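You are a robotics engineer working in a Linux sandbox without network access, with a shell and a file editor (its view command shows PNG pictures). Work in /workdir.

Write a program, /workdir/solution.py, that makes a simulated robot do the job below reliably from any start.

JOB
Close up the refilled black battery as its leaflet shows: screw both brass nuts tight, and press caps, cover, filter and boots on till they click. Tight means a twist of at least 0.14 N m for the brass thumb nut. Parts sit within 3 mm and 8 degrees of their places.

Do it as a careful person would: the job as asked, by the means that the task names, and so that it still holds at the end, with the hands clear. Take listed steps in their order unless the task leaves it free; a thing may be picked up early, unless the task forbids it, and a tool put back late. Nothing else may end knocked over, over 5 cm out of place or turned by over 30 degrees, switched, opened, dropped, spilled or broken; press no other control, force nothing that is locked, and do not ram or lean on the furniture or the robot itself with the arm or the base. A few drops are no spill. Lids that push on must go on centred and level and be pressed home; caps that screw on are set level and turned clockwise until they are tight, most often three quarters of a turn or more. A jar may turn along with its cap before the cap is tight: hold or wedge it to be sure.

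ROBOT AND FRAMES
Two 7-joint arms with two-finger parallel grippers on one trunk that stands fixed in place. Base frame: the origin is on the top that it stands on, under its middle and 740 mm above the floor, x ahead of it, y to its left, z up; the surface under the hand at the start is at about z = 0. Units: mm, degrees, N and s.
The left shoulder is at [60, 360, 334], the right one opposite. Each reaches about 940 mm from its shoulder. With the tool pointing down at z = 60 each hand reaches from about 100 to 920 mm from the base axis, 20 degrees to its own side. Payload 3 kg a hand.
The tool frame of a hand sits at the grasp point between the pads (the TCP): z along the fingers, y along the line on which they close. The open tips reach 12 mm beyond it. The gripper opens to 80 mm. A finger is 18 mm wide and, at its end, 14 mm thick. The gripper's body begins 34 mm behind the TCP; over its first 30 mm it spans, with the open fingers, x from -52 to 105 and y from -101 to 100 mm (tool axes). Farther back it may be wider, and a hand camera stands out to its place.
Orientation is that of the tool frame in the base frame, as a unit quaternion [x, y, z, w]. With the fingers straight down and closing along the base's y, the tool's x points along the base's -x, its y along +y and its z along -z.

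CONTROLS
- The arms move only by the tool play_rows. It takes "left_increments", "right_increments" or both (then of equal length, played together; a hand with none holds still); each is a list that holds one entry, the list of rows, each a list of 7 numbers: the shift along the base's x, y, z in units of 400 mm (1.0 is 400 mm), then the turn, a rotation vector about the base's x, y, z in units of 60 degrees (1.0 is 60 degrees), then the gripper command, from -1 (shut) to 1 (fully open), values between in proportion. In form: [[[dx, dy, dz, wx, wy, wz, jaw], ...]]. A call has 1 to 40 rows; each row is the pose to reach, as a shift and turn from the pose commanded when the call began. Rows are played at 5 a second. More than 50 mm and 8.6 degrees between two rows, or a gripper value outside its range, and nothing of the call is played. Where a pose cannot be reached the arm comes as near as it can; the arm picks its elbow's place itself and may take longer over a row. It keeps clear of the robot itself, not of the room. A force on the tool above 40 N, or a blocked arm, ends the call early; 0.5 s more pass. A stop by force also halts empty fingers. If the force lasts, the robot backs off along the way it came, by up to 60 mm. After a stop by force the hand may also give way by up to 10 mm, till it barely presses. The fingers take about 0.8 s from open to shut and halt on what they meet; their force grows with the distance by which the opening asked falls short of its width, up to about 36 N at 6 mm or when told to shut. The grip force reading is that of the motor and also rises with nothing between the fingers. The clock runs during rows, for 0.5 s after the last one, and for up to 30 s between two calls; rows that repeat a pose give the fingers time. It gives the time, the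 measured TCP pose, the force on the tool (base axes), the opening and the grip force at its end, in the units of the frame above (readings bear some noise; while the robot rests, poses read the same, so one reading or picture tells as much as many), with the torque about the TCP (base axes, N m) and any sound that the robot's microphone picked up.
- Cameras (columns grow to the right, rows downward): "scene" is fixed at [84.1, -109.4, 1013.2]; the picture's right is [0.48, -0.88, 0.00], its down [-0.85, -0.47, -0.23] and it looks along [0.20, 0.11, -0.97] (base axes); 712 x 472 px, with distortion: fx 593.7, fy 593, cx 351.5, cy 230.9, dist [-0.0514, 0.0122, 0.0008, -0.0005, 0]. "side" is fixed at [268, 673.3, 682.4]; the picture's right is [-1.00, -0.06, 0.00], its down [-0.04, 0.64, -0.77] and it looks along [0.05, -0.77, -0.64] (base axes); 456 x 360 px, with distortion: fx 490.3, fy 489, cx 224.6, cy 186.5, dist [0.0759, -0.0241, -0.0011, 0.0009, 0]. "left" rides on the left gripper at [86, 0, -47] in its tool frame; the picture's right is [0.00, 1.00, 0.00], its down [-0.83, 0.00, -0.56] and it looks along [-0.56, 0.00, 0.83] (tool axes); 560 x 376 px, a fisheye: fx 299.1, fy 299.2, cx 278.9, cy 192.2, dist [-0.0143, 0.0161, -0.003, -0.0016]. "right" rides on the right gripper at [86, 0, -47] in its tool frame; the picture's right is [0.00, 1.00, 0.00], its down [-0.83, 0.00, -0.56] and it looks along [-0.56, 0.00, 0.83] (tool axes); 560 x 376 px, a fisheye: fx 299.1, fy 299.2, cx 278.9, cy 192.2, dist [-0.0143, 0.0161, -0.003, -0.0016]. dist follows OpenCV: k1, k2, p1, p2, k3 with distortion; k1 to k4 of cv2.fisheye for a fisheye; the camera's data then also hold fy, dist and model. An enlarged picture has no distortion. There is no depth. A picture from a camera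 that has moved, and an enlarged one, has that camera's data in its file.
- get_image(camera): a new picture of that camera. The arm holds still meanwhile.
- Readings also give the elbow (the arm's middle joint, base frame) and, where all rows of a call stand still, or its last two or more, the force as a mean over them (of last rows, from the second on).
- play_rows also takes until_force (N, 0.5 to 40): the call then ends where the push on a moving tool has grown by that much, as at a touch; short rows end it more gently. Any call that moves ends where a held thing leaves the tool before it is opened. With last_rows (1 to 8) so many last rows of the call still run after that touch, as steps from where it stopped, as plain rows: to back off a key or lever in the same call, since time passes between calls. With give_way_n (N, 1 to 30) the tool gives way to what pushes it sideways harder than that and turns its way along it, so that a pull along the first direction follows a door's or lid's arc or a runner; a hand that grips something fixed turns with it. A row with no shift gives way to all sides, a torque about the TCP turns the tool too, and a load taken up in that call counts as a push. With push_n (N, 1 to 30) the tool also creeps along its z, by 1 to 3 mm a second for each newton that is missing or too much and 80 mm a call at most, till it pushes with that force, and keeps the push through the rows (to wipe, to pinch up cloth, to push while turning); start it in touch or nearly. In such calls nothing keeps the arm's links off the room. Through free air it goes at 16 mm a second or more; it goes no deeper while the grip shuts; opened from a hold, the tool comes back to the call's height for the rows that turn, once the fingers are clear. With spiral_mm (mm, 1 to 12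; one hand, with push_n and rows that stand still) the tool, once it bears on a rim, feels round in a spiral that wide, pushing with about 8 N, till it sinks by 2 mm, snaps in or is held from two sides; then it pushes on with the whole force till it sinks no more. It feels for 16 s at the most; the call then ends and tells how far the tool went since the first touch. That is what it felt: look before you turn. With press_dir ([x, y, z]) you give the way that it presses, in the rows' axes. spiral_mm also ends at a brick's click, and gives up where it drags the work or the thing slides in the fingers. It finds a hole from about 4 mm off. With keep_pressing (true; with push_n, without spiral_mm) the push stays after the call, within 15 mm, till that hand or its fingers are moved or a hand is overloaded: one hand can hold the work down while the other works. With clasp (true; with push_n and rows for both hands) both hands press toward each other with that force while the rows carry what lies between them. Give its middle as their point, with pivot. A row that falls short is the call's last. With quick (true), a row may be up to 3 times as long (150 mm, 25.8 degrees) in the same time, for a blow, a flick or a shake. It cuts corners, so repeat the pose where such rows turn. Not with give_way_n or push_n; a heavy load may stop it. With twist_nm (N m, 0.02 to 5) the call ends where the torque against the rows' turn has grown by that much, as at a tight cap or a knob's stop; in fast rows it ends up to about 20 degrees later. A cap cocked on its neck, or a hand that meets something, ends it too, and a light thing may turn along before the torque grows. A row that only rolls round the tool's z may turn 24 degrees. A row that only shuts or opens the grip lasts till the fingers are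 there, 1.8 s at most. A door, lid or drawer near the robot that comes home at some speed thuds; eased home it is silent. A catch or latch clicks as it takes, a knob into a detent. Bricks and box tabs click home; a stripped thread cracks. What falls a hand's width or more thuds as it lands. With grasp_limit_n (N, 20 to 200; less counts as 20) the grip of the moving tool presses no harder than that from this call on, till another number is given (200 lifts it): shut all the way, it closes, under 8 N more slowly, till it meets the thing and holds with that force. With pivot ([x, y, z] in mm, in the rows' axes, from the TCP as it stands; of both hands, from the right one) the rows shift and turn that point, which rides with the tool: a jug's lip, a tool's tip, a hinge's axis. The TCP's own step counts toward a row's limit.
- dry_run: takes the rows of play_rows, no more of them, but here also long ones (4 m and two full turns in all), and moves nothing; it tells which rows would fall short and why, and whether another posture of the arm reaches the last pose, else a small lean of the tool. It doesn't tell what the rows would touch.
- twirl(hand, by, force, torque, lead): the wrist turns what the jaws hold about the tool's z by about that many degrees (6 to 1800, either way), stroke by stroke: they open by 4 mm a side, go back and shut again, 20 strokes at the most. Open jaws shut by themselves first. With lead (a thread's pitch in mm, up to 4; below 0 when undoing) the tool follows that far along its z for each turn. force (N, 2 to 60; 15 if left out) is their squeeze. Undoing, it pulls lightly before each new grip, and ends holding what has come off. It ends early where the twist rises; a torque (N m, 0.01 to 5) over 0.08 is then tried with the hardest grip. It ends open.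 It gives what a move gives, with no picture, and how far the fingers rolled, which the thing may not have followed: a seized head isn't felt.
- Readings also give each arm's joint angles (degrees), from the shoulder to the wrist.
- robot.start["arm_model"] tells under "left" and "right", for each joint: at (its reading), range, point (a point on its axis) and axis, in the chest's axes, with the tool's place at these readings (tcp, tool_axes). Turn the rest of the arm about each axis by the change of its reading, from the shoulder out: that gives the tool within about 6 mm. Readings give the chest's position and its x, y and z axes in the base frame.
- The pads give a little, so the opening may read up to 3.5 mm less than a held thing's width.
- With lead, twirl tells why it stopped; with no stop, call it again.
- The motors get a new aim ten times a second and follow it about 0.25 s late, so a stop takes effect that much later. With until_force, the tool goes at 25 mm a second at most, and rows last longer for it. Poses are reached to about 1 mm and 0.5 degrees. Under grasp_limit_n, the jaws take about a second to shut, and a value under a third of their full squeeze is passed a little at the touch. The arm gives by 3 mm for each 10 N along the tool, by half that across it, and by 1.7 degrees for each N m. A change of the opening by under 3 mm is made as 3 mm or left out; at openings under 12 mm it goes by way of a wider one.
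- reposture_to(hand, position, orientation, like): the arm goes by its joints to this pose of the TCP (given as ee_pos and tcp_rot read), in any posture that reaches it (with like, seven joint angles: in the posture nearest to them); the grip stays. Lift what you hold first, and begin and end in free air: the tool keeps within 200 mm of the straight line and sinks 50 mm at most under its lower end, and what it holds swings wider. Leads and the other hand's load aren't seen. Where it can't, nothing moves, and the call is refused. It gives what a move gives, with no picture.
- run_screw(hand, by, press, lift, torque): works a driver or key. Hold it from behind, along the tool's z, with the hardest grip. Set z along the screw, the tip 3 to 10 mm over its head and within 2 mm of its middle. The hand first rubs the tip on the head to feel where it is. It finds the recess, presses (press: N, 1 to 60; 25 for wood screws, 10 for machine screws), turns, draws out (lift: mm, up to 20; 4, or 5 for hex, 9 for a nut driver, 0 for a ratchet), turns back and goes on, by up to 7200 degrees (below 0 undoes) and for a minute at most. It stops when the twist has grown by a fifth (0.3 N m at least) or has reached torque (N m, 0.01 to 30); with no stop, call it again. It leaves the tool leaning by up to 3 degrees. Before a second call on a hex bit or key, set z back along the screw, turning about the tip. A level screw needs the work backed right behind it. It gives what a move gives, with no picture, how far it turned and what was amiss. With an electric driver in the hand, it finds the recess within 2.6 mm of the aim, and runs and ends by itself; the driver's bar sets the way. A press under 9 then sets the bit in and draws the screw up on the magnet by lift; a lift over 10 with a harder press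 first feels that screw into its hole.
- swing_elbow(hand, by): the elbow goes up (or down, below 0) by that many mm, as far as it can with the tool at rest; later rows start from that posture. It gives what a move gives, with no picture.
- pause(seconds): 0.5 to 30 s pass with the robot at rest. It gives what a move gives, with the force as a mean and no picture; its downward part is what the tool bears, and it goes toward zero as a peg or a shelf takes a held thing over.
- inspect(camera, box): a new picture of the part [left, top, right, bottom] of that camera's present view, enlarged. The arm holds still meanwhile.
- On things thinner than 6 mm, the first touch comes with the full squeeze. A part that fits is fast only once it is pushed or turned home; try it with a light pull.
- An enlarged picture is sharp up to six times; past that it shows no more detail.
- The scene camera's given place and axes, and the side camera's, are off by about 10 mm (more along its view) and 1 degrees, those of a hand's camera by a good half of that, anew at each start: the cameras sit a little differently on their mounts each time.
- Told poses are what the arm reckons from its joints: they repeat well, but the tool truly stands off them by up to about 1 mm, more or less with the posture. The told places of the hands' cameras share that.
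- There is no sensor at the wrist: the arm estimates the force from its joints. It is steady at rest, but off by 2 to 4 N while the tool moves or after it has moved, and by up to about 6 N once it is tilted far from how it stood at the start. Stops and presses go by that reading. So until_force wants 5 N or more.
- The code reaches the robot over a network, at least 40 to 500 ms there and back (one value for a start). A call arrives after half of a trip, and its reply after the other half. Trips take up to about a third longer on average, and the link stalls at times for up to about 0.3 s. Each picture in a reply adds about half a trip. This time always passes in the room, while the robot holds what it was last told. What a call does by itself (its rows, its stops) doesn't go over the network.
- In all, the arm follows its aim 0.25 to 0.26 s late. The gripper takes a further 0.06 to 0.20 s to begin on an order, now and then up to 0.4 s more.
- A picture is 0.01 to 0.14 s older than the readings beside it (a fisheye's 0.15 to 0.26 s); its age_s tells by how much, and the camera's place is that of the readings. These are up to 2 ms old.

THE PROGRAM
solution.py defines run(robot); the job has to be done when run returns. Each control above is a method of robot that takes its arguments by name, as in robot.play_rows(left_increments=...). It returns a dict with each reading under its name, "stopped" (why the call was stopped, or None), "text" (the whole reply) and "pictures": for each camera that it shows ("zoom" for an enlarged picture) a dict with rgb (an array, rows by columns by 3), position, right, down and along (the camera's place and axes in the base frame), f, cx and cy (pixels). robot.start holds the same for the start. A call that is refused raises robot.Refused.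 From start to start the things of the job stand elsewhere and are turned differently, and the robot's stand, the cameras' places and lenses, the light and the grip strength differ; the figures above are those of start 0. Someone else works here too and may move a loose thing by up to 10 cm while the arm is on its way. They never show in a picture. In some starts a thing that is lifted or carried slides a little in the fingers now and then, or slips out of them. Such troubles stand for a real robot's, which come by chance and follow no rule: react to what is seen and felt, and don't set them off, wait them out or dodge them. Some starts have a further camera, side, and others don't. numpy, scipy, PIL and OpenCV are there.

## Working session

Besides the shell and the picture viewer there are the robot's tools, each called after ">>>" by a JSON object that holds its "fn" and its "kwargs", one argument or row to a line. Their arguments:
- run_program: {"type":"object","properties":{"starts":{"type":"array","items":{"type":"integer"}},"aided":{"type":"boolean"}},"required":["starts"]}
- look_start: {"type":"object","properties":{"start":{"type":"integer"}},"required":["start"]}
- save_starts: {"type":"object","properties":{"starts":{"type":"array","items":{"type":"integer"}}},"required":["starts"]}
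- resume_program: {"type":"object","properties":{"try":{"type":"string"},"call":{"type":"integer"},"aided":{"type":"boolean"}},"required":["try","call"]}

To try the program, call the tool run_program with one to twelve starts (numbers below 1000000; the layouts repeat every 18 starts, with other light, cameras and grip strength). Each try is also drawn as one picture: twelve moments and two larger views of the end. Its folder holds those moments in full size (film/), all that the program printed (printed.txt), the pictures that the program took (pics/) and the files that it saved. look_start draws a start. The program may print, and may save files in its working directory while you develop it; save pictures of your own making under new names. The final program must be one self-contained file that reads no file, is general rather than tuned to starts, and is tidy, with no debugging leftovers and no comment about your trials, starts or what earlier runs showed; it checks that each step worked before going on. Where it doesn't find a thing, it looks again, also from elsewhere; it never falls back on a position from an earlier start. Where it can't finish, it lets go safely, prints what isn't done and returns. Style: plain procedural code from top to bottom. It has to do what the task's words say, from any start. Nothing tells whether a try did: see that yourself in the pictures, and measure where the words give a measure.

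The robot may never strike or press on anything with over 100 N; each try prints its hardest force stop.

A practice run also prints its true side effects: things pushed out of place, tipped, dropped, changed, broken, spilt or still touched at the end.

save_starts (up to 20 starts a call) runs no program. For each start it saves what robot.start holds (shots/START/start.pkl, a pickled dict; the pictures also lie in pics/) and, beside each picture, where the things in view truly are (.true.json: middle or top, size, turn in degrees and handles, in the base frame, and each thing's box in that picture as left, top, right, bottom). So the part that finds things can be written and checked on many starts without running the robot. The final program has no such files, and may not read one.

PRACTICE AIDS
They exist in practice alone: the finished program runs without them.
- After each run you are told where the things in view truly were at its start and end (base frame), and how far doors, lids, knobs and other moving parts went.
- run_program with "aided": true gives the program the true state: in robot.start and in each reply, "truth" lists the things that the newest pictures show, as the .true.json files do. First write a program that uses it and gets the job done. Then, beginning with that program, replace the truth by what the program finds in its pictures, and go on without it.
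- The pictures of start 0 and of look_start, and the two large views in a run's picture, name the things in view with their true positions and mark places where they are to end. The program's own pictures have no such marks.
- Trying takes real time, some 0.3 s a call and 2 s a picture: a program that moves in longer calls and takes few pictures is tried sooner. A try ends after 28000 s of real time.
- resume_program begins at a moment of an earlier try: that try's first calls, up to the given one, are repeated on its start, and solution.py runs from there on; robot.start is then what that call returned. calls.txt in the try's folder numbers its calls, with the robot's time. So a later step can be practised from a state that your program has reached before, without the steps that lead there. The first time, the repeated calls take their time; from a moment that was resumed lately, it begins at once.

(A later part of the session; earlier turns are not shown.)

```bash
cd /workdir && cat src/20_battery.py src/25_parts.py src/30_room.py
```

```text
# ---------------------------------------------------------------- seeing the battery
# Its pose is x, y, z and heading.

def on_battery(pose, points):
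    return np.asarray(points, float) @ turn("z", pose[3]).T + pose[:3]


def battery_edges():
    edges = [line_edges((-74.8, -43.2, 79.5), (74.8, -43.2, 79.5), 20),
             box_edges(-39.7, 39.7, 19.35, 43.55, 94.1, 8), ring_edges(*VENT, 94.1, 5.7, 20),
             box_edges(24.9, 33.45, 32.5, 36.6, 94.1, 5)]
    edges += [ring_edges(x, y, 87.05, 2.88, 12) for x, y in NECKS]
    for side, stud in zip((-1, 1), STUDS):
        edges += [line_edges((side * 74.8, -43.2, 79.5), (side * 74.8, 15, 79.5), 10),
                  box_edges(side * 47.9, side * 74.35, 16.8, 43.6, 89.5, 6),
                  ring_edges(*stud, 93.4, 8.45, 20), ring_edges(*stud, 115.0, 2.05, 8)]
    arm = np.vstack([line_edges((1.8, -1.08, 0), (4.4, -1.08, 0), 3), line_edges((4.7, -0.4, 0), (4.7, 0.4, 0), 2),
                     line_edges((4.4, 1.08, 0), (1.8, 1.08, 0), 3)])
    edges += [placed(arm, (-29.55, 32.05, 94.1), turn("z", angle)) for angle in (0, 90, 180, 270)]
    return np.vstack(edges)


def battery_guesses(view):
    """Poses that put the red terminal on a red patch and the white + and - signs on bright marks."""
    rgb = cv2.GaussianBlur(view["rgb"], (0, 0), 1.0)
    bright = tones(rgb)[0]
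    signs = np.array([(-29.5, 32, 94), (29.2, 34.5, 94)]) - [*STUDS[0], 90]
    around = np.array([(4.5, 5.5, 0), (4.5, -5.5, 0), (-4.5, 5.5, 0), (-4.5, -5.5, 0)])
    headings = np.arange(0.0, 360.0, 1.0)
    turns = np.array([turn("z", heading) for heading in headings])
    shifts = lattice(range(-6, 7, 2), range(-6, 7, 2), [0])
    guesses = []
    for outline in cv2.findContours(is_red(rgb).astype(np.uint8), cv2.RETR_EXTERNAL, cv2.CHAIN_APPROX_SIMPLE)[0]:
        middle, sides, _ = cv2.minAreaRect(on_level(view, outline[:, 0], 90)[:, :2].astype(np.float32))
        if min(sides) < 20 or max(sides) > 45:
            continue

        def probe(point):
            return sample(bright, project(view, [*middle, 90] + shifts[:, None] + turns @ point))

        marks = [probe(sign) - np.max([probe(sign + step) for step in around], 0) for sign in signs]
        score = np.min(marks, 0) + 0.3 * np.sum(marks, 0)
        i, j = np.unravel_index(np.argmax(score), score.shape)
        if score[i, j] > 0.1:
            guesses.append(np.r_[[*middle, 0] + shifts[i] - turns[j] @ [*STUDS[0], 0], headings[j]])
    return guesses


def fit_battery(view, guess, edges):
    """The battery's pose near the guess, and how well the picture bears it out."""
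    pixel = np.linalg.norm(on_battery(guess, (0, 0, 90)) - view["eye"]) / view["f"]
    shifts = lattice(np.arange(-4, 4.1), np.arange(-4, 4.1), [0])
    tries = [(*best_shift(view, placed(edges, guess[:3], turn("z", heading)), shifts, max(1.0, 0.6 / pixel)), heading)
             for heading in guess[3] + np.arange(-3, 3.1)]
    shift, _, heading = max(tries, key=lambda item: item[1])
    return fit_edges(lambda pose: [(view, placed(edges, pose[:3], turn("z", pose[3])))],
                     np.r_[guess[:3] + shift, heading], 3.0, (4, 3, 2, 2))


def battery_blocks(fitted):
    """The battery and the parts on it as upright blocks: x, y, half length, half width (0 if round), top."""
    blocks = [(0, 0, 75, 43.5, 80), (0, 31.5, 40, 12, 94)]
    for x, y in STUDS:
        blocks += [(x, y, 13.3, 13.3, 89.5), (x, y, 8.5, 0, 93.4), (x, y, 3, 0, 115)]
    for kind, (x, y), home, _ in fitted:
        length, width, height = COVER if kind == "cover" else (ROUND[kind][0], 0, ROUND[kind][1])
        blocks.append((x, y, length, width, home + height))
    return blocks + [(x, y, 4.5, 0, 87) for x, y in NECKS]


def open_battery_edges(view, pose, fitted):
    """The battery's edges that neither it nor the parts on it hide from this camera."""
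    edges = battery_edges()
    eye = (view["eye"] - pose[:3]) @ turn("z", pose[3])
    rays = edges[:, None, :3] + unit(eye - edges[:, :3])[:, None] * np.arange(2.0, 70.0, 1.5)[:, None]
    hidden = np.zeros(rays.shape[:2], bool)
    for x, y, length, width, top in battery_blocks(fitted):
        dx, dy = np.abs(rays[..., 0] - x), np.abs(rays[..., 1] - y)
        hidden |= ((dx < length) & (dy < width) if width else np.hypot(dx, dy) < length + 0.7) & (rays[..., 2] < top)
    return edges[~hidden.any(1)]


# ---------------------------------------------------------------- seeing loose parts on the bench

def against_bench(view):
    """The picture's tones, less those of the green mat."""
    if "tones" not in view:
        tone = np.stack(tones(cv2.GaussianBlur(view["rgb"].astype(np.float32), (0, 0), 1.0)), -1)
        greenish = (tone[..., 1] > 0.04) & (tone[..., 1] < 0.2) & (np.abs(tone[..., 2]) < 0.4) & (tone[..., 0] > 3.9)
        mat = tone[greenish] if greenish.sum() > 200 else tone.reshape(-1, 3)
        mat = mat[mat[:, 0] >= np.percentile(mat[:, 0], 80) - 0.6]
        view["tones"] = tone - np.median(mat, 0)
    return view["tones"]


def disc(radius):
    return cv2.getStructuringElement(cv2.MORPH_ELLIPSE, (2 * round(radius) + 1,) * 2)


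def large_patches(mask, pixels):
    _, labels, stats, _ = cv2.connectedComponentsWithStats(mask.astype(np.uint8), connectivity=4)
    return mask & (stats[:, cv2.CC_STAT_AREA] >= pixels)[labels]


def bench_mask(view):
    """The pixels that show the bare mat or its yellow lines."""
    if "bench" not in view:
        light, green, warm = np.moveaxis(against_bench(view), -1, 0)
        mat = (green > -0.036) & (green < 0.08) & (np.abs(warm) < 0.2) & (light > -0.62)
        yellow = (green > 0.1) & (warm > 0.45) & (light > -0.8)
        _, labels, stats, _ = cv2.connectedComponentsWithStats(yellow.astype(np.uint8))
        scale = view["f"] / view["eye"][2]
        stripe = yellow & (np.hypot(stats[:, 2], stats[:, 3]) > 60 * scale)[labels]
        fringe = ndimage.binary_dilation(stripe, iterations=3) & (green > 0) & (light > -0.62)
        bores = cv2.morphologyEx(light, cv2.MORPH_BLACKHAT, disc(5 * scale)) > 0.35
        bores &= cv2.erode(cv2.morphologyEx(yellow.astype(np.uint8), cv2.MORPH_CLOSE, disc(5 * scale)), disc(4 * scale)) > 0
        nuts = cv2.dilate(bores.astype(np.uint8), disc(6 * scale)) > 0
        view["bench"] = large_patches(ndimage.binary_opening((mat | stripe | fringe) & ~nuts, iterations=2), 500)
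    return view["bench"]


def cylinder_edges(view, foot, axis, radius, low, high, bevel=0.0):
    """What a camera sees of a cylinder: the rim that faces it, its flanks and the other rim's outline."""
    if (view["eye"] - foot) @ axis < (low + high) / 2:
        axis, low, high = -axis, -high, -low
    side = unit(np.cross(axis, view["eye"] - foot))
    front = np.cross(side, axis)
    graze = np.arccos(min(1.0, radius / max((view["eye"] - foot) @ front, 1e-6)))
    angle = np.linspace(-1, 1, 12) * max(graze, 1.0)
    cos, sin = np.cos(angle), np.sin(angle)
    near_arc = np.stack([radius * cos, radius * sin, 0 * cos, -sin, cos, 0 * cos], 1)
    edges = [ring_edges(0, 0, high, radius - bevel, 24), placed(near_arc, low * UP, np.eye(3))]
    if bevel and unit(view["eye"] - foot) @ axis > 0.77:
        edges.append(placed(near_arc, (high - bevel) * UP, turn("z", 180)))
    edges += [line_edges((radius * cos[end], radius * sin[end], low), (radius * cos[end], radius * sin[end], high), 4)
              for end in (0, -1)]
    return placed(np.vstack(edges), foot, np.stack([front, side, axis], 1))


def part_edges(view, kind, foot, axis=UP):
    radius, height = ROUND[kind]
    edges = cylinder_edges(view, foot, axis, radius, STEM if kind == "filter" else 0.0, height, BEVEL[kind])
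    if kind in BORE:
        edges = np.vstack([edges, cylinder_edges(view, foot, axis, BORE[kind], 0.0, height)[:24]])
    return edges


def kinds_of_colour(tone):
    light, green, warm = tone
    if green < -0.25 and warm > 0.4:
        return ["red boot"]
    if warm > 0.45:
        return ["nut"]
    return ["cap", "black boot"] * bool(light < -0.25) + ["spacer"] * bool(light > -0.9) + ["filter"] * bool(light > -0.3)


def top_matches(view, kind, foot):
    """Whether the top face has this kind's colour, and a bore only if the kind has one."""
    radius, height = ROUND[kind]

    def tone(distance):
        return np.median(sample(against_bench(view), project(view, foot + ring_edges(0, 0, height, distance, 16)[:, :3])), 0)

    face, middle = tone(0.76 * radius), tone(1.3)
    pierced = abs(middle[0] - face[0]) > 0.16
    return kind in kinds_of_colour(face) and pierced == (kind in BORE)


def fit_standing(view, kind, near, search):
    """The foot of a part of this kind that stands upright near a place, and how well it fits."""
    foot = np.array([near[0], near[1], 0.0])
    step = max(search / 8, np.linalg.norm(view["eye"] - foot) / view["f"])
    span = np.arange(-search, search + 0.01, step)
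    blur = max(1.0, 0.6 * step * view["f"] / np.linalg.norm(view["eye"] - foot))
    foot += best_shift(view, part_edges(view, kind, foot), lattice(span, span, [0]), blur)[0]
    edges = part_edges(view, kind, foot)
    last = max(2.4, 0.8 * view["f"] / np.linalg.norm(view["eye"] - foot))
    shift, score = fit_edges(lambda v: [(view, edges + [*v, 0, 0, 0, 0])], [0, 0], 5.0, (last + 1.5 * blur, last))
    return foot + [*shift, 0], score


def blobs(view):
    """Outlines of whatever lies wholly on the bench in an enlarged picture, each with its middle tone."""
    other = ndimage.binary_opening(~bench_mask(view), iterations=2).astype(np.uint8)
    for outline in cv2.findContours(other, cv2.RETR_LIST, cv2.CHAIN_APPROX_NONE)[0]:
        if len(outline) > 12 and inside(view, outline[:, 0], 3).all() and cv2.contourArea(outline, oriented=True) < 0:
            filled = cv2.drawContours(np.zeros_like(other), [outline], -1, 1, -1) > 0
            yield outline[:, 0], np.median(against_bench(view)[filled], 0)


def find_round_parts(view):
    """Upright parts, and small things of no known upright shape (kind None), in an enlarged picture."""
    found = []
    for outline, tone in blobs(view):
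        middle, sides, _ = cv2.minAreaRect(on_level(view, outline, 7)[:, :2].astype(np.float32))
        if min(sides) < 3.5 or max(sides) > 55:
            continue
        fits = []
        for kind, (radius, _) in ROUND.items():
            if (kind in BORE and min(sides) < 28) or (kind in kinds_of_colour(tone) and -5 < min(sides) - 2 * radius < 12):
                foot, score = fit_standing(view, kind, middle, 9.0)
                if score > 0.6 and top_matches(view, kind, foot):
                    fits.append({"kind": kind, "at": foot[:2], "score": score})
        if fits:
            found.append(max(fits, key=lambda fit: fit["score"]))
        elif min(sides) > 6:
            found.append({"kind": None, "at": np.array(middle), "score": 0.0, "size": max(sides), "tone": tone})
    return found


def cover_edges(view, foot, rotation):
    """The cover's top edges, and the lower edges of the walls that face the camera."""
    length, width, height = COVER
    x, y, _ = (view["eye"] - foot) @ rotation
    facing = np.repeat([x < -length, y < -width, x > length, y > width], 14)
    return placed(np.vstack([box_edges(0.3 - length, length - 0.3, 0.3 - width, width - 0.3, height - 0.3, 14),
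                             box_edges(-length, length, -width, width, 0.3, 14)[facing]]), foot, rotation)


def fit_cover(view, near, heading, level=0.0):
    foot = np.array([near[0], near[1], level])
    edges = cover_edges(view, foot, turn("z", heading))
    span = np.arange(-6, 6.1, 1.0)
    shift = best_shift(view, edges, lattice(span, span, [0]), 2.0)[0]
    edges = edges - [*foot, 0, 0, 0]
    values, score = fit_edges(lambda v: [(view, placed(edges, [v[0], v[1], level], turn("z", v[2])))],
                              [*(foot + shift)[:2], 0], 5.0, (8, 5, 3, 2.5))
    return {"kind": "cover", "at": values[:2], "heading": heading + values[2], "score": score}


def find_cover(view):
    light, green, warm = np.moveaxis(against_bench(view), -1, 0)
    slate = ndimage.binary_opening((green < -0.05) & (warm < -0.03) & (light < 0.45), iterations=3)
    slate = cv2.morphologyEx(slate.astype(np.uint8), cv2.MORPH_OPEN, disc(15 * view["f"] / view["eye"][2]))
    found = []
    for outline in cv2.findContours(slate, cv2.RETR_EXTERNAL, cv2.CHAIN_APPROX_SIMPLE)[0]:
        middle, sides, angle = cv2.minAreaRect(on_level(view, outline[:, 0], COVER[2])[:, :2].astype(np.float32))
        if 38 < min(sides) < 54 and 138 < max(sides) < 158:
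            cover = fit_cover(view, middle, angle + 90 * (sides[1] > sides[0]))
            around = placed(box_edges(-83, 83, -32, 32, 0, 10), [*cover["at"], 0], turn("z", cover["heading"]))
            if cover["score"] > 0.6 and sample(bench_mask(view), project(view, around[:, :3])).mean() > 0.4:
                found.append(cover)
    return found


# ---------------------------------------------------------------- room for the hand
# A stance is the tool's x, y, z, its heading and its tilt about the line on which the fingers close.
# At heading 0 and tilt 0 the fingers point down and the camera is on the robot's side of them.

MAP_CORNER, MAP_CELLS, CELL = np.array([-240.0, -800.0]), (520, 860), 2.0
UNSEEN = 280.0  # the height taken for whatever was never seen to be free
MARGINS = {18: 0.0, 10: 1.0, 5: 3.0, 2: 9.0}  # clearance: what it costs to have no more than that


def attitude(stance):
    return turn("z", stance[3]) @ turn("y", 180 + stance[4])


def shoulder(hand):
    return np.array([60.0, 360.0 * HANDS[hand], 334.0])


def bearing(hand, place):
    return float(np.degrees(np.arctan2(place[1] - shoulder(hand)[1], place[0] - shoulder(hand)[0])))


def wrist_heading(hand, place, heading):
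    """The same heading, counted in the turn that the last joint can reach."""
    middle = bearing(hand, place) - 45 * HANDS[hand]
    return middle + wrap(heading - middle)


def wrist(hand, stance):
    axis = attitude(stance)[:, 2]
    knuckle = stance[:3] - 207 * axis
    inward = shoulder(hand) + 300 * UP - knuckle
    return knuckle + 88 * unit(inward - (inward @ axis) * axis)


def strain(hand, stance):
    """How awkward a stance is for the arm: about 0 if easy, over 10 if hardly in reach."""
    reach = np.linalg.norm(wrist(hand, stance) - shoulder(hand))
    twist = abs(stance[3] - bearing(hand, stance) + 45 * HANDS[hand])
    return max(0, 290 - reach) / 15 + max(0, reach - 620) / 10 + twist / 150 + max(0, twist - 115) / 8


def box_points(xs, ys, zs, step=6.0):
    points = lattice(*(np.linspace(low, high, int(np.ceil((high - low) / step)) + 1) for low, high in (xs, ys, zs)))
    return points[np.any((points == points.min(0)) | (points == points.max(0)), 1)]


def body_points():
    """Points on the gripper's body, its camera and the last link, in the tool frame."""
    camera = box_points((-13, 13), (-22, 22), (-13, 13)) @ turn("y", -34).T + [88, 0, -66]
    strut = box_points((-32, 32), (-6, 6), (-6, 6)) @ turn("y", -20).T + [55, 0, -83]
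    link = [ring_edges(0, 0, z, 46, 28)[:, :3] for z in range(-290, -100, 12)]
    return np.vstack([box_points((-24, 26), (-102, 102), (-106, -34), 7), box_points((-52, -28), (-18, 18), (-84, -45)),
                      box_points((-32, 32), (-102, 102), (-152, -106), 12), camera, strut, *link])


BODY = body_points()
WRIST = 72 * unit(box_points((-1, 1), (-1, 1), (-1, 1), 0.4))


def finger_points(opening):
    one = np.vstack([box_points((-9, 9), (0, 14.3), (-6, TIP), 3.6), box_points((-11, 11), (8, 27), (-34, -16))])
    one = one + [0, opening / 2, 0]
    return np.vstack([one, one * [1, -1, 1]])


def hand_points(hand, stance, fingers):
    return np.vstack([np.vstack([fingers, BODY]) @ attitude(stance).T + stance[:3], WRIST + wrist(hand, stance)])


def map_cells(points):
    return (np.asarray(points, float)[..., 1::-1] - MAP_CORNER[::-1]) / CELL


def footprint(at, heading, length, width):
    """The map's cells under a block, or under a disc if its width is 0."""
    outline = (np.array([(-1, -1, 0), (1, -1, 0), (1, 1, 0), (-1, 1, 0)]) * [length, width, 0] if width
               else ring_edges(0, 0, 0, length, 16)[:, :3])
    cells = map_cells(outline @ turn("z", heading).T + [at[0], at[1], 0])
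    return cv2.fillConvexPoly(np.zeros(MAP_CELLS, np.uint8), np.rint(16 * cells).astype(np.int32), 1, shift=4) > 0


def thing_block(thing):
    if thing["kind"] == "cover":
        return COVER
    radius, height = ROUND.get(thing["kind"]) or (thing["size"] / 2, min(thing["size"], 30))
    return radius, 0, height


def carve(job, view):
    """Space through which a camera sees the bench is free."""
    bench = ndimage.binary_erosion(bench_mask(view))
    kept = []
    for points in np.array_split(job["unseen"], 1 + len(job["unseen"]) // 200000):
        pixels = project(view, points)
        kept.append(points[~(inside(view, pixels) & sample(bench, pixels))])
    job["unseen"], job["fixed"] = np.vstack(kept), None
    pixels = project(view, job["ground"])
    light, green, warm = sample(against_bench(view), pixels).T
    job["paper"] += np.where((light > -0.35) & (green < -0.036) & (np.abs(warm) < 0.25), 1, -0.5) * inside(view, pixels)


def fixed_heights(job):
    """The height of what stands on the bench, from the space not seen to be free."""
    if job["fixed"] is None:
        solid = np.zeros((MAP_CELLS[0] // 2, MAP_CELLS[1] // 2, int(UNSEEN / 10) + 1), bool)
        solid[tuple(((job["unseen"] - [*MAP_CORNER, 0]) // [2 * CELL, 2 * CELL, 10]).astype(int).T)] = True
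        heights = 10.0 * np.argmin(solid, 2)
        heights *= large_patches(heights > 0, 12)
        # The leaflets at the back of the bench lean away from the robot.
        behind = np.cumprod(ndimage.maximum_filter1d(heights > 0, 3, axis=0)[::-1], 0)[::-1] > 0
        depth = np.cumsum(behind, 0) * 2 * CELL
        front = behind & (depth < 70)
        leaflet = ndimage.uniform_filter1d((job["paper"].reshape(heights.shape) * front).sum(0), 50) > 0
        heights = np.where(behind & leaflet & (depth[-1] < 400), np.minimum(heights, 2.0 * depth), heights)
        job["fixed"] = np.kron(heights, np.ones((2, 2))).astype(np.float32)
    return job["fixed"]


def height_map(job, without=()):
    """Heights of everything on the bench except the given things."""
    heights = fixed_heights(job).copy()
    pose = job["battery"]
    blocks = [(thing["at"], thing.get("heading", 0), *thing_block(thing), not any(thing is other for other in without))
              for thing in job["things"]]
    if pose is not None:
        job["explained"] |= footprint(pose, pose[3], 85, 54)
        blocks += [(on_battery(pose, (x, y, 0)), pose[3], *size, True) for x, y, *size in battery_blocks(job["fitted"])]
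    for thing in job["things"]:
        length, width, _ = thing_block(thing)
        job["explained"] |= footprint(thing["at"], thing.get("heading", 0), length + 9, width and width + 9) & bool(thing["kind"])
    heights[job["explained"]] = 0
    for at, heading, length, width, top, counted in blocks:
        if counted:
            heights = np.maximum(heights, footprint(at, heading, length - 0.5, width and width - 0.5) * np.float32(top))
    return heights


def padded(heights, margin):
    grown = cv2.dilate(heights, disc(margin / CELL))
    return grown + (grown > 0) * np.float32(margin / 2)


def padded_maps(heights):
    return {margin: padded(heights, margin) for margin in MARGINS}


def overlap(heights, points):
    """How far the points would have to rise to be clear."""
    return float(np.max(sample(heights, map_cells(points)) - points[:, 2]))


def crowding(maps, hand, stance, fingers):
    """The cost of the hand's clearance in a stance; infinite if it has none."""
    points = hand_points(hand, stance, fingers)
    if points[len(fingers):, 2].min() < 8:
        return np.inf
    return next((cost for margin, cost in MARGINS.items() if overlap(maps[margin], points) <= 0), np.inf)
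```

```bash
cd /workdir && cat src/40_move.py src/50_look.py src/60_pick.py
```

```text
# ---------------------------------------------------------------- moving

def command(job, control, **arguments):
    reply = getattr(job["robot"], control)(**arguments)
    job["now"].update(reply)
    for line in reply["text"].splitlines():
        if line.startswith("heard:"):
            job["heard"] += [sound.strip() for sound in line[6:].split(",")]
    return reply


def tool_pose(job, hand):
    return np.array(job["now"][hand + "_ee_pos"], float), Rotation.from_quat(job["now"][hand + "_tcp_rot"]).as_matrix()


def stance_of(job, hand):
    position, rotation = tool_pose(job, hand)
    heading = np.degrees(np.arctan2(-rotation[0, 1], rotation[1, 1]))
    by_joint = bearing(hand, position) + HANDS[hand] * job["now"][hand + "_joint angles"][6]
    tilt = np.degrees(np.arctan2(rotation[2, 0], -rotation[2, 2]))
    return np.array([*position, by_joint + wrap(heading - by_joint), tilt])


def raised(stance, by):
    return stance + [0, 0, by, 0, 0]


def at_level(stance, z):
    return raised(stance, z - stance[2])


def rows_for(job, hand, stances):
    position, rotation = tool_pose(job, hand)
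    rows, before = [], np.zeros(3)
    for stance in stances:
        vector = Rotation.from_matrix(attitude(stance) @ rotation.T).as_rotvec(degrees=True)
        before = min((vector + laps * 360 * unit(vector) for laps in (0, -1, 1)), key=lambda v: np.linalg.norm(v - before))
        rows.append([*((stance[:3] - position) / 400).tolist(), *(before / 60).tolist(), job["jaw"][hand] / 40 - 1])
    return rows


def play(job, hand, rows, **options):
    return command(job, "play_rows", **{hand + "_increments": [rows]}, **options)


def stand(job, hand, rows, **options):
    return play(job, hand, [[0.0] * 6 + [job["jaw"][hand] / 40 - 1]] * rows, **options)


def set_jaw(job, hand, opening, **options):
    job["jaw"][hand] = float(opening)
    stand(job, hand, 2, **options)
    return job["now"][hand + "_grip_width"]


def check_hold(job, hand):
    if job["held"] and job["held"]["hand"] == hand and job["now"][hand + "_grip_width"] < 3:
        kind, job["held"] = job["held"]["kind"], None
        job["lost near"] = tool_pose(job, hand)[0][:2]
        raise Setback(f"the {kind} slipped out of the fingers")


def follow(job, hand, stances, step=42.0, **options):
    """Move through the stances. Gives True if a touch that was asked for ended the move."""
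    fine = [stance_of(job, hand)]
    for stance in stances:
        change = stance - fine[-1]
        count = int(np.ceil(max(np.linalg.norm(change[:3]) / step, np.linalg.norm(change[3:]) / 7.6, 1e-6)))
        fine += list(np.linspace(fine[-1], stance, count + 1)[1:])
    fine = fine[1:] + [fine[-1]]
    while fine:
        here = stance_of(job, hand)
        if np.linalg.norm((fine[0] - here)[:3]) > 49 or np.linalg.norm(wrap((fine[0] - here)[3:])) > 8.4:
            raise Setback("the arm fell short on its way")
        some = list(itertools.takewhile(lambda stance: np.linalg.norm((stance - fine[0])[3:]) < 160, fine[:40]))
        fine = fine[len(some) - 1:] if len(some) < len(fine) else []
        stopped = play(job, hand, rows_for(job, hand, some), **options)["stopped"]
        check_hold(job, hand)
        if stopped and "until_force" in options:
            return True
        if stopped:
            raise Setback(stopped)
    if np.linalg.norm(stance_of(job, hand)[:3] - stances[-1][:3]) > 12:
        raise Setback("the arm fell short of its aim")
    return False


def in_reach(job, hand, stances):
    try:
        return "every row is in reach" in job["robot"].dry_run(**{hand + "_increments": [rows_for(job, hand, stances)]})["text"]
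    except job["robot"].Refused:
        return False


def route(hand, start, end, heights, load):
    """Stances that lead up, round the shoulder and down again, with the hand and its load above the heights."""
    share = np.linspace(0, 1, 25)[:, None]
    path = start + (end - start) * share
    ends = np.array([(np.radians(bearing(hand, stance)), apart(stance, shoulder(hand))) for stance in (start, end)])
    angle, radius = (ends[0] + (ends[1] - ends[0]) * share).T
    if min(apart(stance, shoulder(hand)) for stance in path) < min(340, radius.min() - 5):
        path[:, :2] = shoulder(hand)[:2] + radius[:, None] * np.stack([np.cos(angle), np.sin(angle)], 1)
    level = max(stance[2] + overlap(heights, hand_points(hand, stance, load)) for stance in path)
    path[:, 2] = np.maximum(path[:, 2], level + 8)
    return list(path[::6]) + [end]


def load_points(kind):
    """The fingers, from shut to open, with a part of this kind in them."""
    length, width, depth = (115, 23, 20) if kind == "cover" else (15, 14, 30) if kind else (9, 9, TIP)
    return np.vstack([finger_points(80), finger_points(40), box_points((-length, length), (-width, width), (0, depth), 12)])


def way_to(job, hand, stance):
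    return route(hand, stance_of(job, hand), stance, padded(height_map(job), 20),
                 load_points(job["held"] and job["held"]["kind"]))


def rise(job, hand, level):
    here = stance_of(job, hand)
    if here[2] < level:
        follow(job, hand, [at_level(here, level)])


def park(job, hand):
    """Take an arm up and out to its own side, into an easy posture."""
    side = HANDS[hand]
    rest = np.array([420.0, 520.0 * side, 560.0, 24.0 * side, 0.0])
    rise(job, hand, 330)
    way = way_to(job, hand, rest)
    if in_reach(job, hand, way):
        follow(job, hand, way)
    joints = job["now"][hand + "_joint angles"]
    if apart(stance_of(job, hand), rest) > 20 or max(abs(joints[2]), abs(joints[4])) > 45:
        command(job, "reposture_to", hand=hand, position=rest[:3].tolist(), like=[-24, -25, 0, 105, 0, 100, 0],
                orientation=Rotation.from_matrix(attitude(rest)).as_quat().tolist())
    job["out"].discard(hand)


def take_turn(job, hand):
    """Only one arm works over the bench at a time."""
    for other in job["out"] - {hand}:
        park(job, other)


def go_first_reachable(job, options, tries=14):
    """Of options (cost, hand, stances, ...), take the cheapest whose stances are in reach, and go to its first."""
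    options = sorted((option for option in options if np.isfinite(option[0])), key=lambda option: option[0])
    failed = []
    while options and len(failed) < tries:
        def doubt(option):
            likeness = [np.linalg.norm((option[2][-1] - other[2][-1]) / [60, 60, 60, 30, 15])
                        for other in failed if other[1] == option[1]]
            return option[0] + 2 * bool(job["out"] - {option[1]}) + 8 * np.sum(np.exp(-np.square(likeness)))

        option = options.pop(int(np.argmin([doubt(option) for option in options])))
        _, hand, stances, *_ = option
        take_turn(job, hand)
        way = way_to(job, hand, stances[0])
        if in_reach(job, hand, way + stances[1:]):
            job["out"].add(hand)
            follow(job, hand, way)
            return option
        failed.append(option)
    return None


# ---------------------------------------------------------------- looking

def look(job, hand, box=None):
    """A picture from a hand's camera: all of its view, or the given box enlarged."""
    if box is None:
        picture = job["robot"].get_image(camera=hand)["pictures"][hand]
    else:
        picture = job["robot"].inspect(camera=hand, box=[int(value) for value in box])["pictures"]["zoom"]
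    return mounted({**picture, "tool": tool_pose(job, hand)}, job["mount"].get(hand, np.zeros(6)))


def look_at(job, hand, point, radius):
    """An enlarged picture of what lies within a radius of a point."""
    lens = from_tool(mounted(job["lens"][hand], job["mount"].get(hand, np.zeros(6))))
    position, rotation = tool_pose(job, hand)
    local = (np.asarray(point, float) - position) @ rotation
    size = np.array(lens["rgb"].shape[1::-1])
    half = min(lens["f"] * np.arctan2(radius, np.linalg.norm(local - lens["eye"])), 0.42 * size[1])
    middle = np.clip(project(lens, local), half, size - half)
    return look(job, hand, [*(middle - half), *(middle + half)])


def calibrate(job, hand):
    """Learn how the hand's camera sits on its mount."""
    set_jaw(job, hand, 80)
    position, rotation = tool_pose(job, hand)
    close_ups = [look_at(job, hand, position + rotation @ (4, 48 * side, 0), 28) for side in (-1, 1)]
    mount, score = fit_mount(look(job, hand), close_ups)
    if score > 0.7:
        job["mount"][hand] = mount


def note_battery(job, view):
    """Update the battery's pose if this picture shows it."""
    known = [job["battery"]] if job["battery"] is not None else []
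    for guess in itertools.chain(known, battery_guesses(view)):
        edges = open_battery_edges(view, guess, job["fitted"])
        pixels = project(view, on_battery(guess, edges[:, :3]))
        edges = edges[inside(view, pixels, 8) & ~sample(hand_shadow(job, view), pixels)]
        if len(edges) >= 50:
            pose, score = fit_battery(view, guess, edges)
            if score > 0.55 and abs(pose[2]) < 8:
                job["battery"] = pose
                return True
    return False


def hand_shadow(job, view):
    """The pixels that the fingers and what they hold may hide."""
    shadow = np.zeros(view["rgb"].shape[:2], np.uint8)
    if job["held"]:
        length, width, height = thing_block(job["held"])
        width = width or length
        part = box_points((-length - 3, length + 3), (-width - 1, width + 1), (-height, 1), 200) + job["held"]["foot"]
        for points in (part, finger_points(2 * width + 3)):
            cv2.fillConvexPoly(shadow, cv2.convexHull(project(from_tool(view), points).astype(np.int32)), 1)
    return shadow > 0


def note_things(job, view):
    """Update the list of loose things from a picture taken from above."""
    def gone(thing):
        pixels = project(view, ring_edges(*thing["at"], 6, 4.5, 8)[:, :3])
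        return inside(view, pixels, 8).all() and sample(bench_mask(view), pixels).mean() > 0.7

    things = [thing for thing in job["things"] if not gone(thing)]
    for found in find_round_parts(view) + find_cover(view):
        found["score"] -= 0.3 * apart(found["at"], view["eye"]) / view["eye"][2]
        found["round"] = job["round"]
        same = [thing for thing in things if apart(thing["at"], found["at"]) < 12 or thing["kind"] == found["kind"] == "cover"]
        if all(thing["round"] < job["round"] or thing["score"] < found["score"] for thing in same):
            things = [thing for thing in things if not any(thing is other for other in same)] + [found]
    job["things"] = things


def look_down(job, place, height=480.0, hands=tuple(HANDS)):
    """Look at the bench around a place from above, and note what is there."""
    options = []
    for hand, swing, tilt in itertools.product(hands, (0, -40, 40, -80, 80), (34, 15, 50, 65)):
        stance = np.array([0, 0, 0, 0.6 * bearing(hand, place) + swing, tilt], float)
        stance[:3] = [place[0], place[1], 0] - attitude(stance) @ (CAMERA + height * GAZE)
        stance[:3] = min(stance[0], 520), np.clip(stance[1], -560, 680), max(stance[2], UNSEEN + 50)
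        options.append((strain(hand, stance) + abs(tilt - 34) / 6 + abs(swing) / 40, hand, [stance]))
    chosen = go_first_reachable(job, options, 8)
    if chosen:
        hand = chosen[1]
        if hand not in job["mount"]:
            calibrate(job, hand)
        if job["jaw"][hand] < 80 and not job["held"]:
            set_jaw(job, hand, 80)
        if hand in job["mount"]:
            view = look_at(job, hand, [place[0], place[1], 0], 0.4 * height)
            carve(job, look(job, hand))
            carve(job, view)
            note_battery(job, view)
            note_things(job, view)


def survey(job):
    """Look over the whole work place, each hand on its own side."""
    job["round"] += 1
    for hand in sorted(HANDS, key=lambda hand: hand not in job["out"]):
        for x, y in ((280, 290), (440, 300), (440, 70), (270, 60), (110, -150)):
            look_down(job, (x, y * HANDS[hand]), hands=[hand])


def loose(job, kind):
    """The parts of a kind that lie among this job's things, not at a neighbouring work place."""
    middle = np.median([thing["at"] for thing in job["things"] if thing["kind"]], 0) if job["middle"] is None else job["middle"]
    wanted = sum(step[0] == kind for step in STEPS if step not in job["fitted"])
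    near = [thing for thing in job["things"] if thing["kind"] == kind and apart(thing["at"], middle) < 470]
    return sorted(near, key=lambda thing: apart(thing["at"], middle))[:wanted]


def search(job, found):
    """Look from one place after another until found() holds: near the last trouble, then everywhere."""
    job["round"] += 1
    places = lattice((110, 280, 440), (-480, -300, -100, 100, 300, 520))
    start = job["middle"] if job["lost near"] is None else job["lost near"]
    for place in [start] + sorted(places, key=lambda place: apart(place, start)):
        if found():
            break
        if apart(place, job["middle"]) < 520:
            look_down(job, place)
    return found()


# ---------------------------------------------------------------- picking up and putting down

TIP_LEVEL = {"cap": 3.0, "filter": STEM + 2.5, "spacer": 2.0, "nut": 2.0, "black boot": 12.0, "red boot": 12.0, "cover": 4.0}
TILTS = (0, 12, -12, 20, -20, -27, 30, 40, 50)


def open_width(kind):
    return 2 * (COVER[1] if kind == "cover" else ROUND[kind][0]) + 9


def grip_stance(hand, kind, at, heading, tilt):
    """The stance in which the pads close on a part that stands at this place on the bench."""
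    cos, sin = np.cos(np.radians(tilt)), np.sin(np.radians(tilt))
    z = TIP_LEVEL[kind] - (0.6 if tilt else 0) + TIP * cos + 8 * abs(sin)
    ahead = np.interp(abs(tilt), (0, 25, 50), (0, 1.0, 3.0)) * np.sign(tilt)
    x, y, _ = [at[0], at[1], 0] + turn("z", heading) @ (ahead, 0, 0)
    return np.array([x, y, z, wrist_heading(hand, at, heading), tilt])


def grip_options(thing, maps, hands, tilts):
    """Ways to take a thing: cost, hand, the stances above it and at it, and the thing."""
    fingers = finger_points(open_width(thing["kind"]))
    if thing["kind"] == "cover":
        along = turn("z", thing["heading"])[:2, 0]
        holds = [(thing["at"] + shift * along, thing["heading"] + half, abs(shift) / 8)
                 for shift in range(-40, 41, 10) for half in (0, 180)]
    else:
        holds = [(thing["at"], heading, 0) for heading in range(0, 360, 10)]
    options = []
    for hand, tilt, (at, heading, cost) in itertools.product(hands, tilts, holds):
        stance = grip_stance(hand, thing["kind"], at, heading, tilt)
        cost += strain(hand, stance) + abs(tilt) / 8
        if cost < 25:
            options.append((cost + crowding(maps, hand, stance, fingers), hand, [raised(stance, 80), stance], thing))
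    return [option for option in options if np.isfinite(option[0])]


def forget(job, thing):
    job["things"] = [other for other in job["things"] if other is not thing]


def sight(job, hand, thing):
    """Measure a thing's place afresh from just above it."""
    kind = thing["kind"]
    if kind == "cover":
        seen = fit_cover(look_at(job, hand, [*thing["at"], 8], 110), thing["at"], thing["heading"])
        good = seen["score"] > 0.5
    else:
        view = look_at(job, hand, [*thing["at"], ROUND[kind][1] / 2], 42)
        foot, score = fit_standing(view, kind, thing["at"], 8.0)
        seen, good = {"at": foot[:2]}, score > 0.55
    if not good:
        forget(job, thing)
        job["lost near"] = thing["at"]
        raise Setback(f"the {kind} is no longer where it was seen")
    thing.update(seen)


def lower(job, hand, stance):
    """Go down to a stance, ready to stop at a touch; the last bit takes out what the arm is off by."""
    for aim, step in ((raised(stance, 9), 5.0), (stance, 3.0)):
        if follow(job, hand, [aim], step, until_force=9) and stance_of(job, hand)[2] > stance[2] + 2.5:
            job["lost near"] = stance[:2]
            raise Setback("the hand met something on its way down")


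def pick_up(job, option):
    """From the stance above a thing: look, go down, grip it and lift it."""
    _, hand, (above, stance, *_), thing = option
    kind, before, heading = thing["kind"], thing["at"], thing.get("heading", 0)
    set_jaw(job, hand, 80 if kind == "cover" else open_width(kind))
    sight(job, hand, thing)
    turned = thing.get("heading", 0) - heading
    stance = np.array([*(thing["at"] + turn("z", turned)[:2, :2] @ (stance[:2] - before)), *(stance[2:] + [0, turned, 0])])
    job["jaw"][hand] = open_width(kind)
    lower(job, hand, stance)
    position, rotation = tool_pose(job, hand)
    width = set_jaw(job, hand, 0, grasp_limit_n=200)
    forget(job, thing)
    if not 3 < width < open_width(kind) - 7:
        set_jaw(job, hand, open_width(kind))
        job["lost near"] = thing["at"]
        raise Setback(f"the fingers did not close on the {kind}")
    foot = ([*thing["at"], 0] - position) @ rotation * [1, 0, 1]
    job["held"] = {"hand": hand, "kind": kind, "foot": foot, "tilt": stance[4]}
    follow(job, hand, [raised(stance, 12), at_level(stance, above[2])], 30.0)


def holding_stance(held, foot, heading):
    """The stance that has the held part upright with its foot at a point."""
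    stance = np.array([0, 0, 0, heading, held["tilt"]], float)
    stance[:3] = foot - attitude(stance) @ held["foot"]
    return stance


def let_go(job, opening=None):
    held, job["held"] = job["held"], None
    set_jaw(job, held["hand"], opening or open_width(held["kind"]))


def put_down(job, keep_clear=None):
    """Stand the held part on a free spot from which it can be taken straight from above."""
    held = job["held"]
    hand, kind = held["hand"], held["kind"]
    heights = height_map(job)
    maps, fingers = padded_maps(heights), finger_points(open_width(kind))
    spots = lattice(range(160, 461, 15), job["middle"][1] + np.arange(-270, 271, 15))
    free, roomy = (sample(ndimage.distance_transform_edt(heights <= low) * CELL, map_cells(spots)) for low in (0, 35))
    here = stance_of(job, hand)
    costs = [apart(spot, here) / 100 + max(0, 55 - gap) / 4 + max(0, 120 - room) / 12
             + min(strain(other, grip_stance(other, kind, spot, bearing(other, spot), 0)) for other in fitters(job))
             + strain(hand, holding_stance(held, [*spot, 0], bearing(hand, spot)))
             + (max(0, 160 - apart(spot, keep_clear)) / 5 if keep_clear is not None else 0)
             if gap > 28 else np.inf for spot, gap, room in zip(spots, free, roomy)]
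    options = []
    for index, heading in itertools.product(np.argsort(costs)[:25], range(0, 360, 15)):
        stance = holding_stance(held, [*spots[index], 0], wrist_heading(hand, spots[index], heading))
        if not maps[5][footprint(spots[index], heading, *thing_block(held)[:2])].any():
            cost = costs[index] + strain(hand, stance) + 2 * crowding(maps, hand, stance, fingers) + abs(stance[3] - here[3]) / 90
            options.append((cost, hand, [raised(stance, 35), stance], spots[index]))
    chosen = go_first_reachable(job, options, 20)
    if not chosen:
        raise Setback(f"there is no free spot for the {kind}")
    above, stance = chosen[2]
    follow(job, hand, [raised(stance, 6)], 5.0, until_force=8)
    follow(job, hand, [raised(stance, -2.5)], 1.2, until_force=5)
    let_go(job)
    follow(job, hand, [raised(above, 45)])
    job["things"].append({"kind": kind, "at": chosen[3], "heading": stance[3], "score": 0.0, "round": job["round"]})


def fitters(job):
    """The hands that can work on the battery with ease, or else the better one."""
    def worst(hand):
        corners = on_battery(job["battery"], lattice((-60, 60), (-19, 30), [105]))
        return max(strain(hand, np.array([*corner, bearing(hand, corner), 0])) for corner in corners)

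    return [hand for hand in HANDS if worst(hand) < 3] or [min(HANDS, key=worst)]


def slide_cover(job, cover):
    """Slide the cover, with the finger tips on its top, to where the hand has room to grip it."""
    heights = height_map(job, [cover])
    maps, fingers = padded_maps(heights), finger_points(40)
    outline = box_points((-COVER[0], COVER[0]), (-COVER[1], COVER[1]), (0.5, 1))
    moves = lattice(range(-160, 161, 20), range(-200, 201, 20), (0, -25, 25, -50, 50))
    options = []
    for move in sorted(moves, key=np.linalg.norm)[1:]:
        path = [*cover["at"], cover["heading"]] + move * np.linspace(0, 1, 12)[:, None]
        if any(overlap(maps[5], outline @ turn("z", heading).T + [x, y, 0]) > 0 for x, y, heading in path[:0:-1]):
            continue
        grips = grip_options({"kind": "cover", "at": path[-1, :2], "heading": path[-1, 2]}, maps, fitters(job), [0])
        for hand, quarter in itertools.product(HANDS, (-90, 90)) if grips else ():
            first = wrist_heading(hand, cover["at"], cover["heading"] + quarter)
            stances = [np.array([x, y, COVER[2] + TIP, first + heading - cover["heading"], 0]) for x, y, heading in path]
            cost = max(crowding(maps, hand, stance, fingers) + strain(hand, stance) for stance in stances)
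            cost += np.linalg.norm(move) / 40 + 2 * min(grip[0] for grip in grips)
            if np.isfinite(cost):
                options.append((cost, hand, [raised(stances[0], 70), stances[0], stances[-1]]))
        if len(options) > 60:
            break
    chosen = go_first_reachable(job, options)
    if not chosen:
        return False
    _, hand, (above, start, end) = chosen
    set_jaw(job, hand, 40)
    lower(job, hand, raised(start, 4))
    follow(job, hand, [raised(start, -4)], 1.5, until_force=5)
    stand(job, hand, 3, push_n=7)
    follow(job, hand, [at_level(end, stance_of(job, hand)[2])], 7.0, push_n=7)
    rise(job, hand, above[2])
    job["round"] += 1
    look_down(job, end, 420)
    return True


def fetch(job, step):
    """End up holding the step's part upright, in a hand that can fit it. Parts in tight spots are moved first."""
    kind = step[0]
    for _ in range(6):
        if not search(job, lambda: loose(job, kind)):
            raise Setback(f"no {kind} is to be seen")
        maps = [(thing, padded_maps(height_map(job, [thing]))) for thing in loose(job, kind)]
        options = [option for thing, room in maps for option in grip_options(thing, room, fitters(job), [0])]
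        chosen = go_first_reachable(job, [option for option in options if option[0] < 14])
        if chosen:
            return pick_up(job, chosen)
        thing = maps[0][0]
        if not thing.get("studied"):
            job["round"] += 1
            look_down(job, thing["at"], 420)
            for other in job["things"]:
                other["studied"] = apart(other["at"], thing["at"]) < 100
            continue
        if kind == "cover" and slide_cover(job, thing):
            continue
        chosen = go_first_reachable(job, [option for thing, room in maps for option in grip_options(thing, room, HANDS, TILTS)], 40)
        if chosen:
            pick_up(job, chosen)
            put_down(job)
            continue
        neighbours = [other for other in job["things"] if other is not thing and other["kind"]
                      and apart(other["at"], thing["at"]) < 150]
        chosen = go_first_reachable(job, [
            (cost + apart(other["at"], thing["at"]) / 8, *rest) for other in neighbours
            for cost, *rest in grip_options(other, padded_maps(height_map(job, [other])), HANDS, TILTS)], 20)
        if not chosen:
            break
        pick_up(job, chosen)
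        put_down(job, thing["at"])
    raise Setback(f"no hand can get at the {kind}")
```

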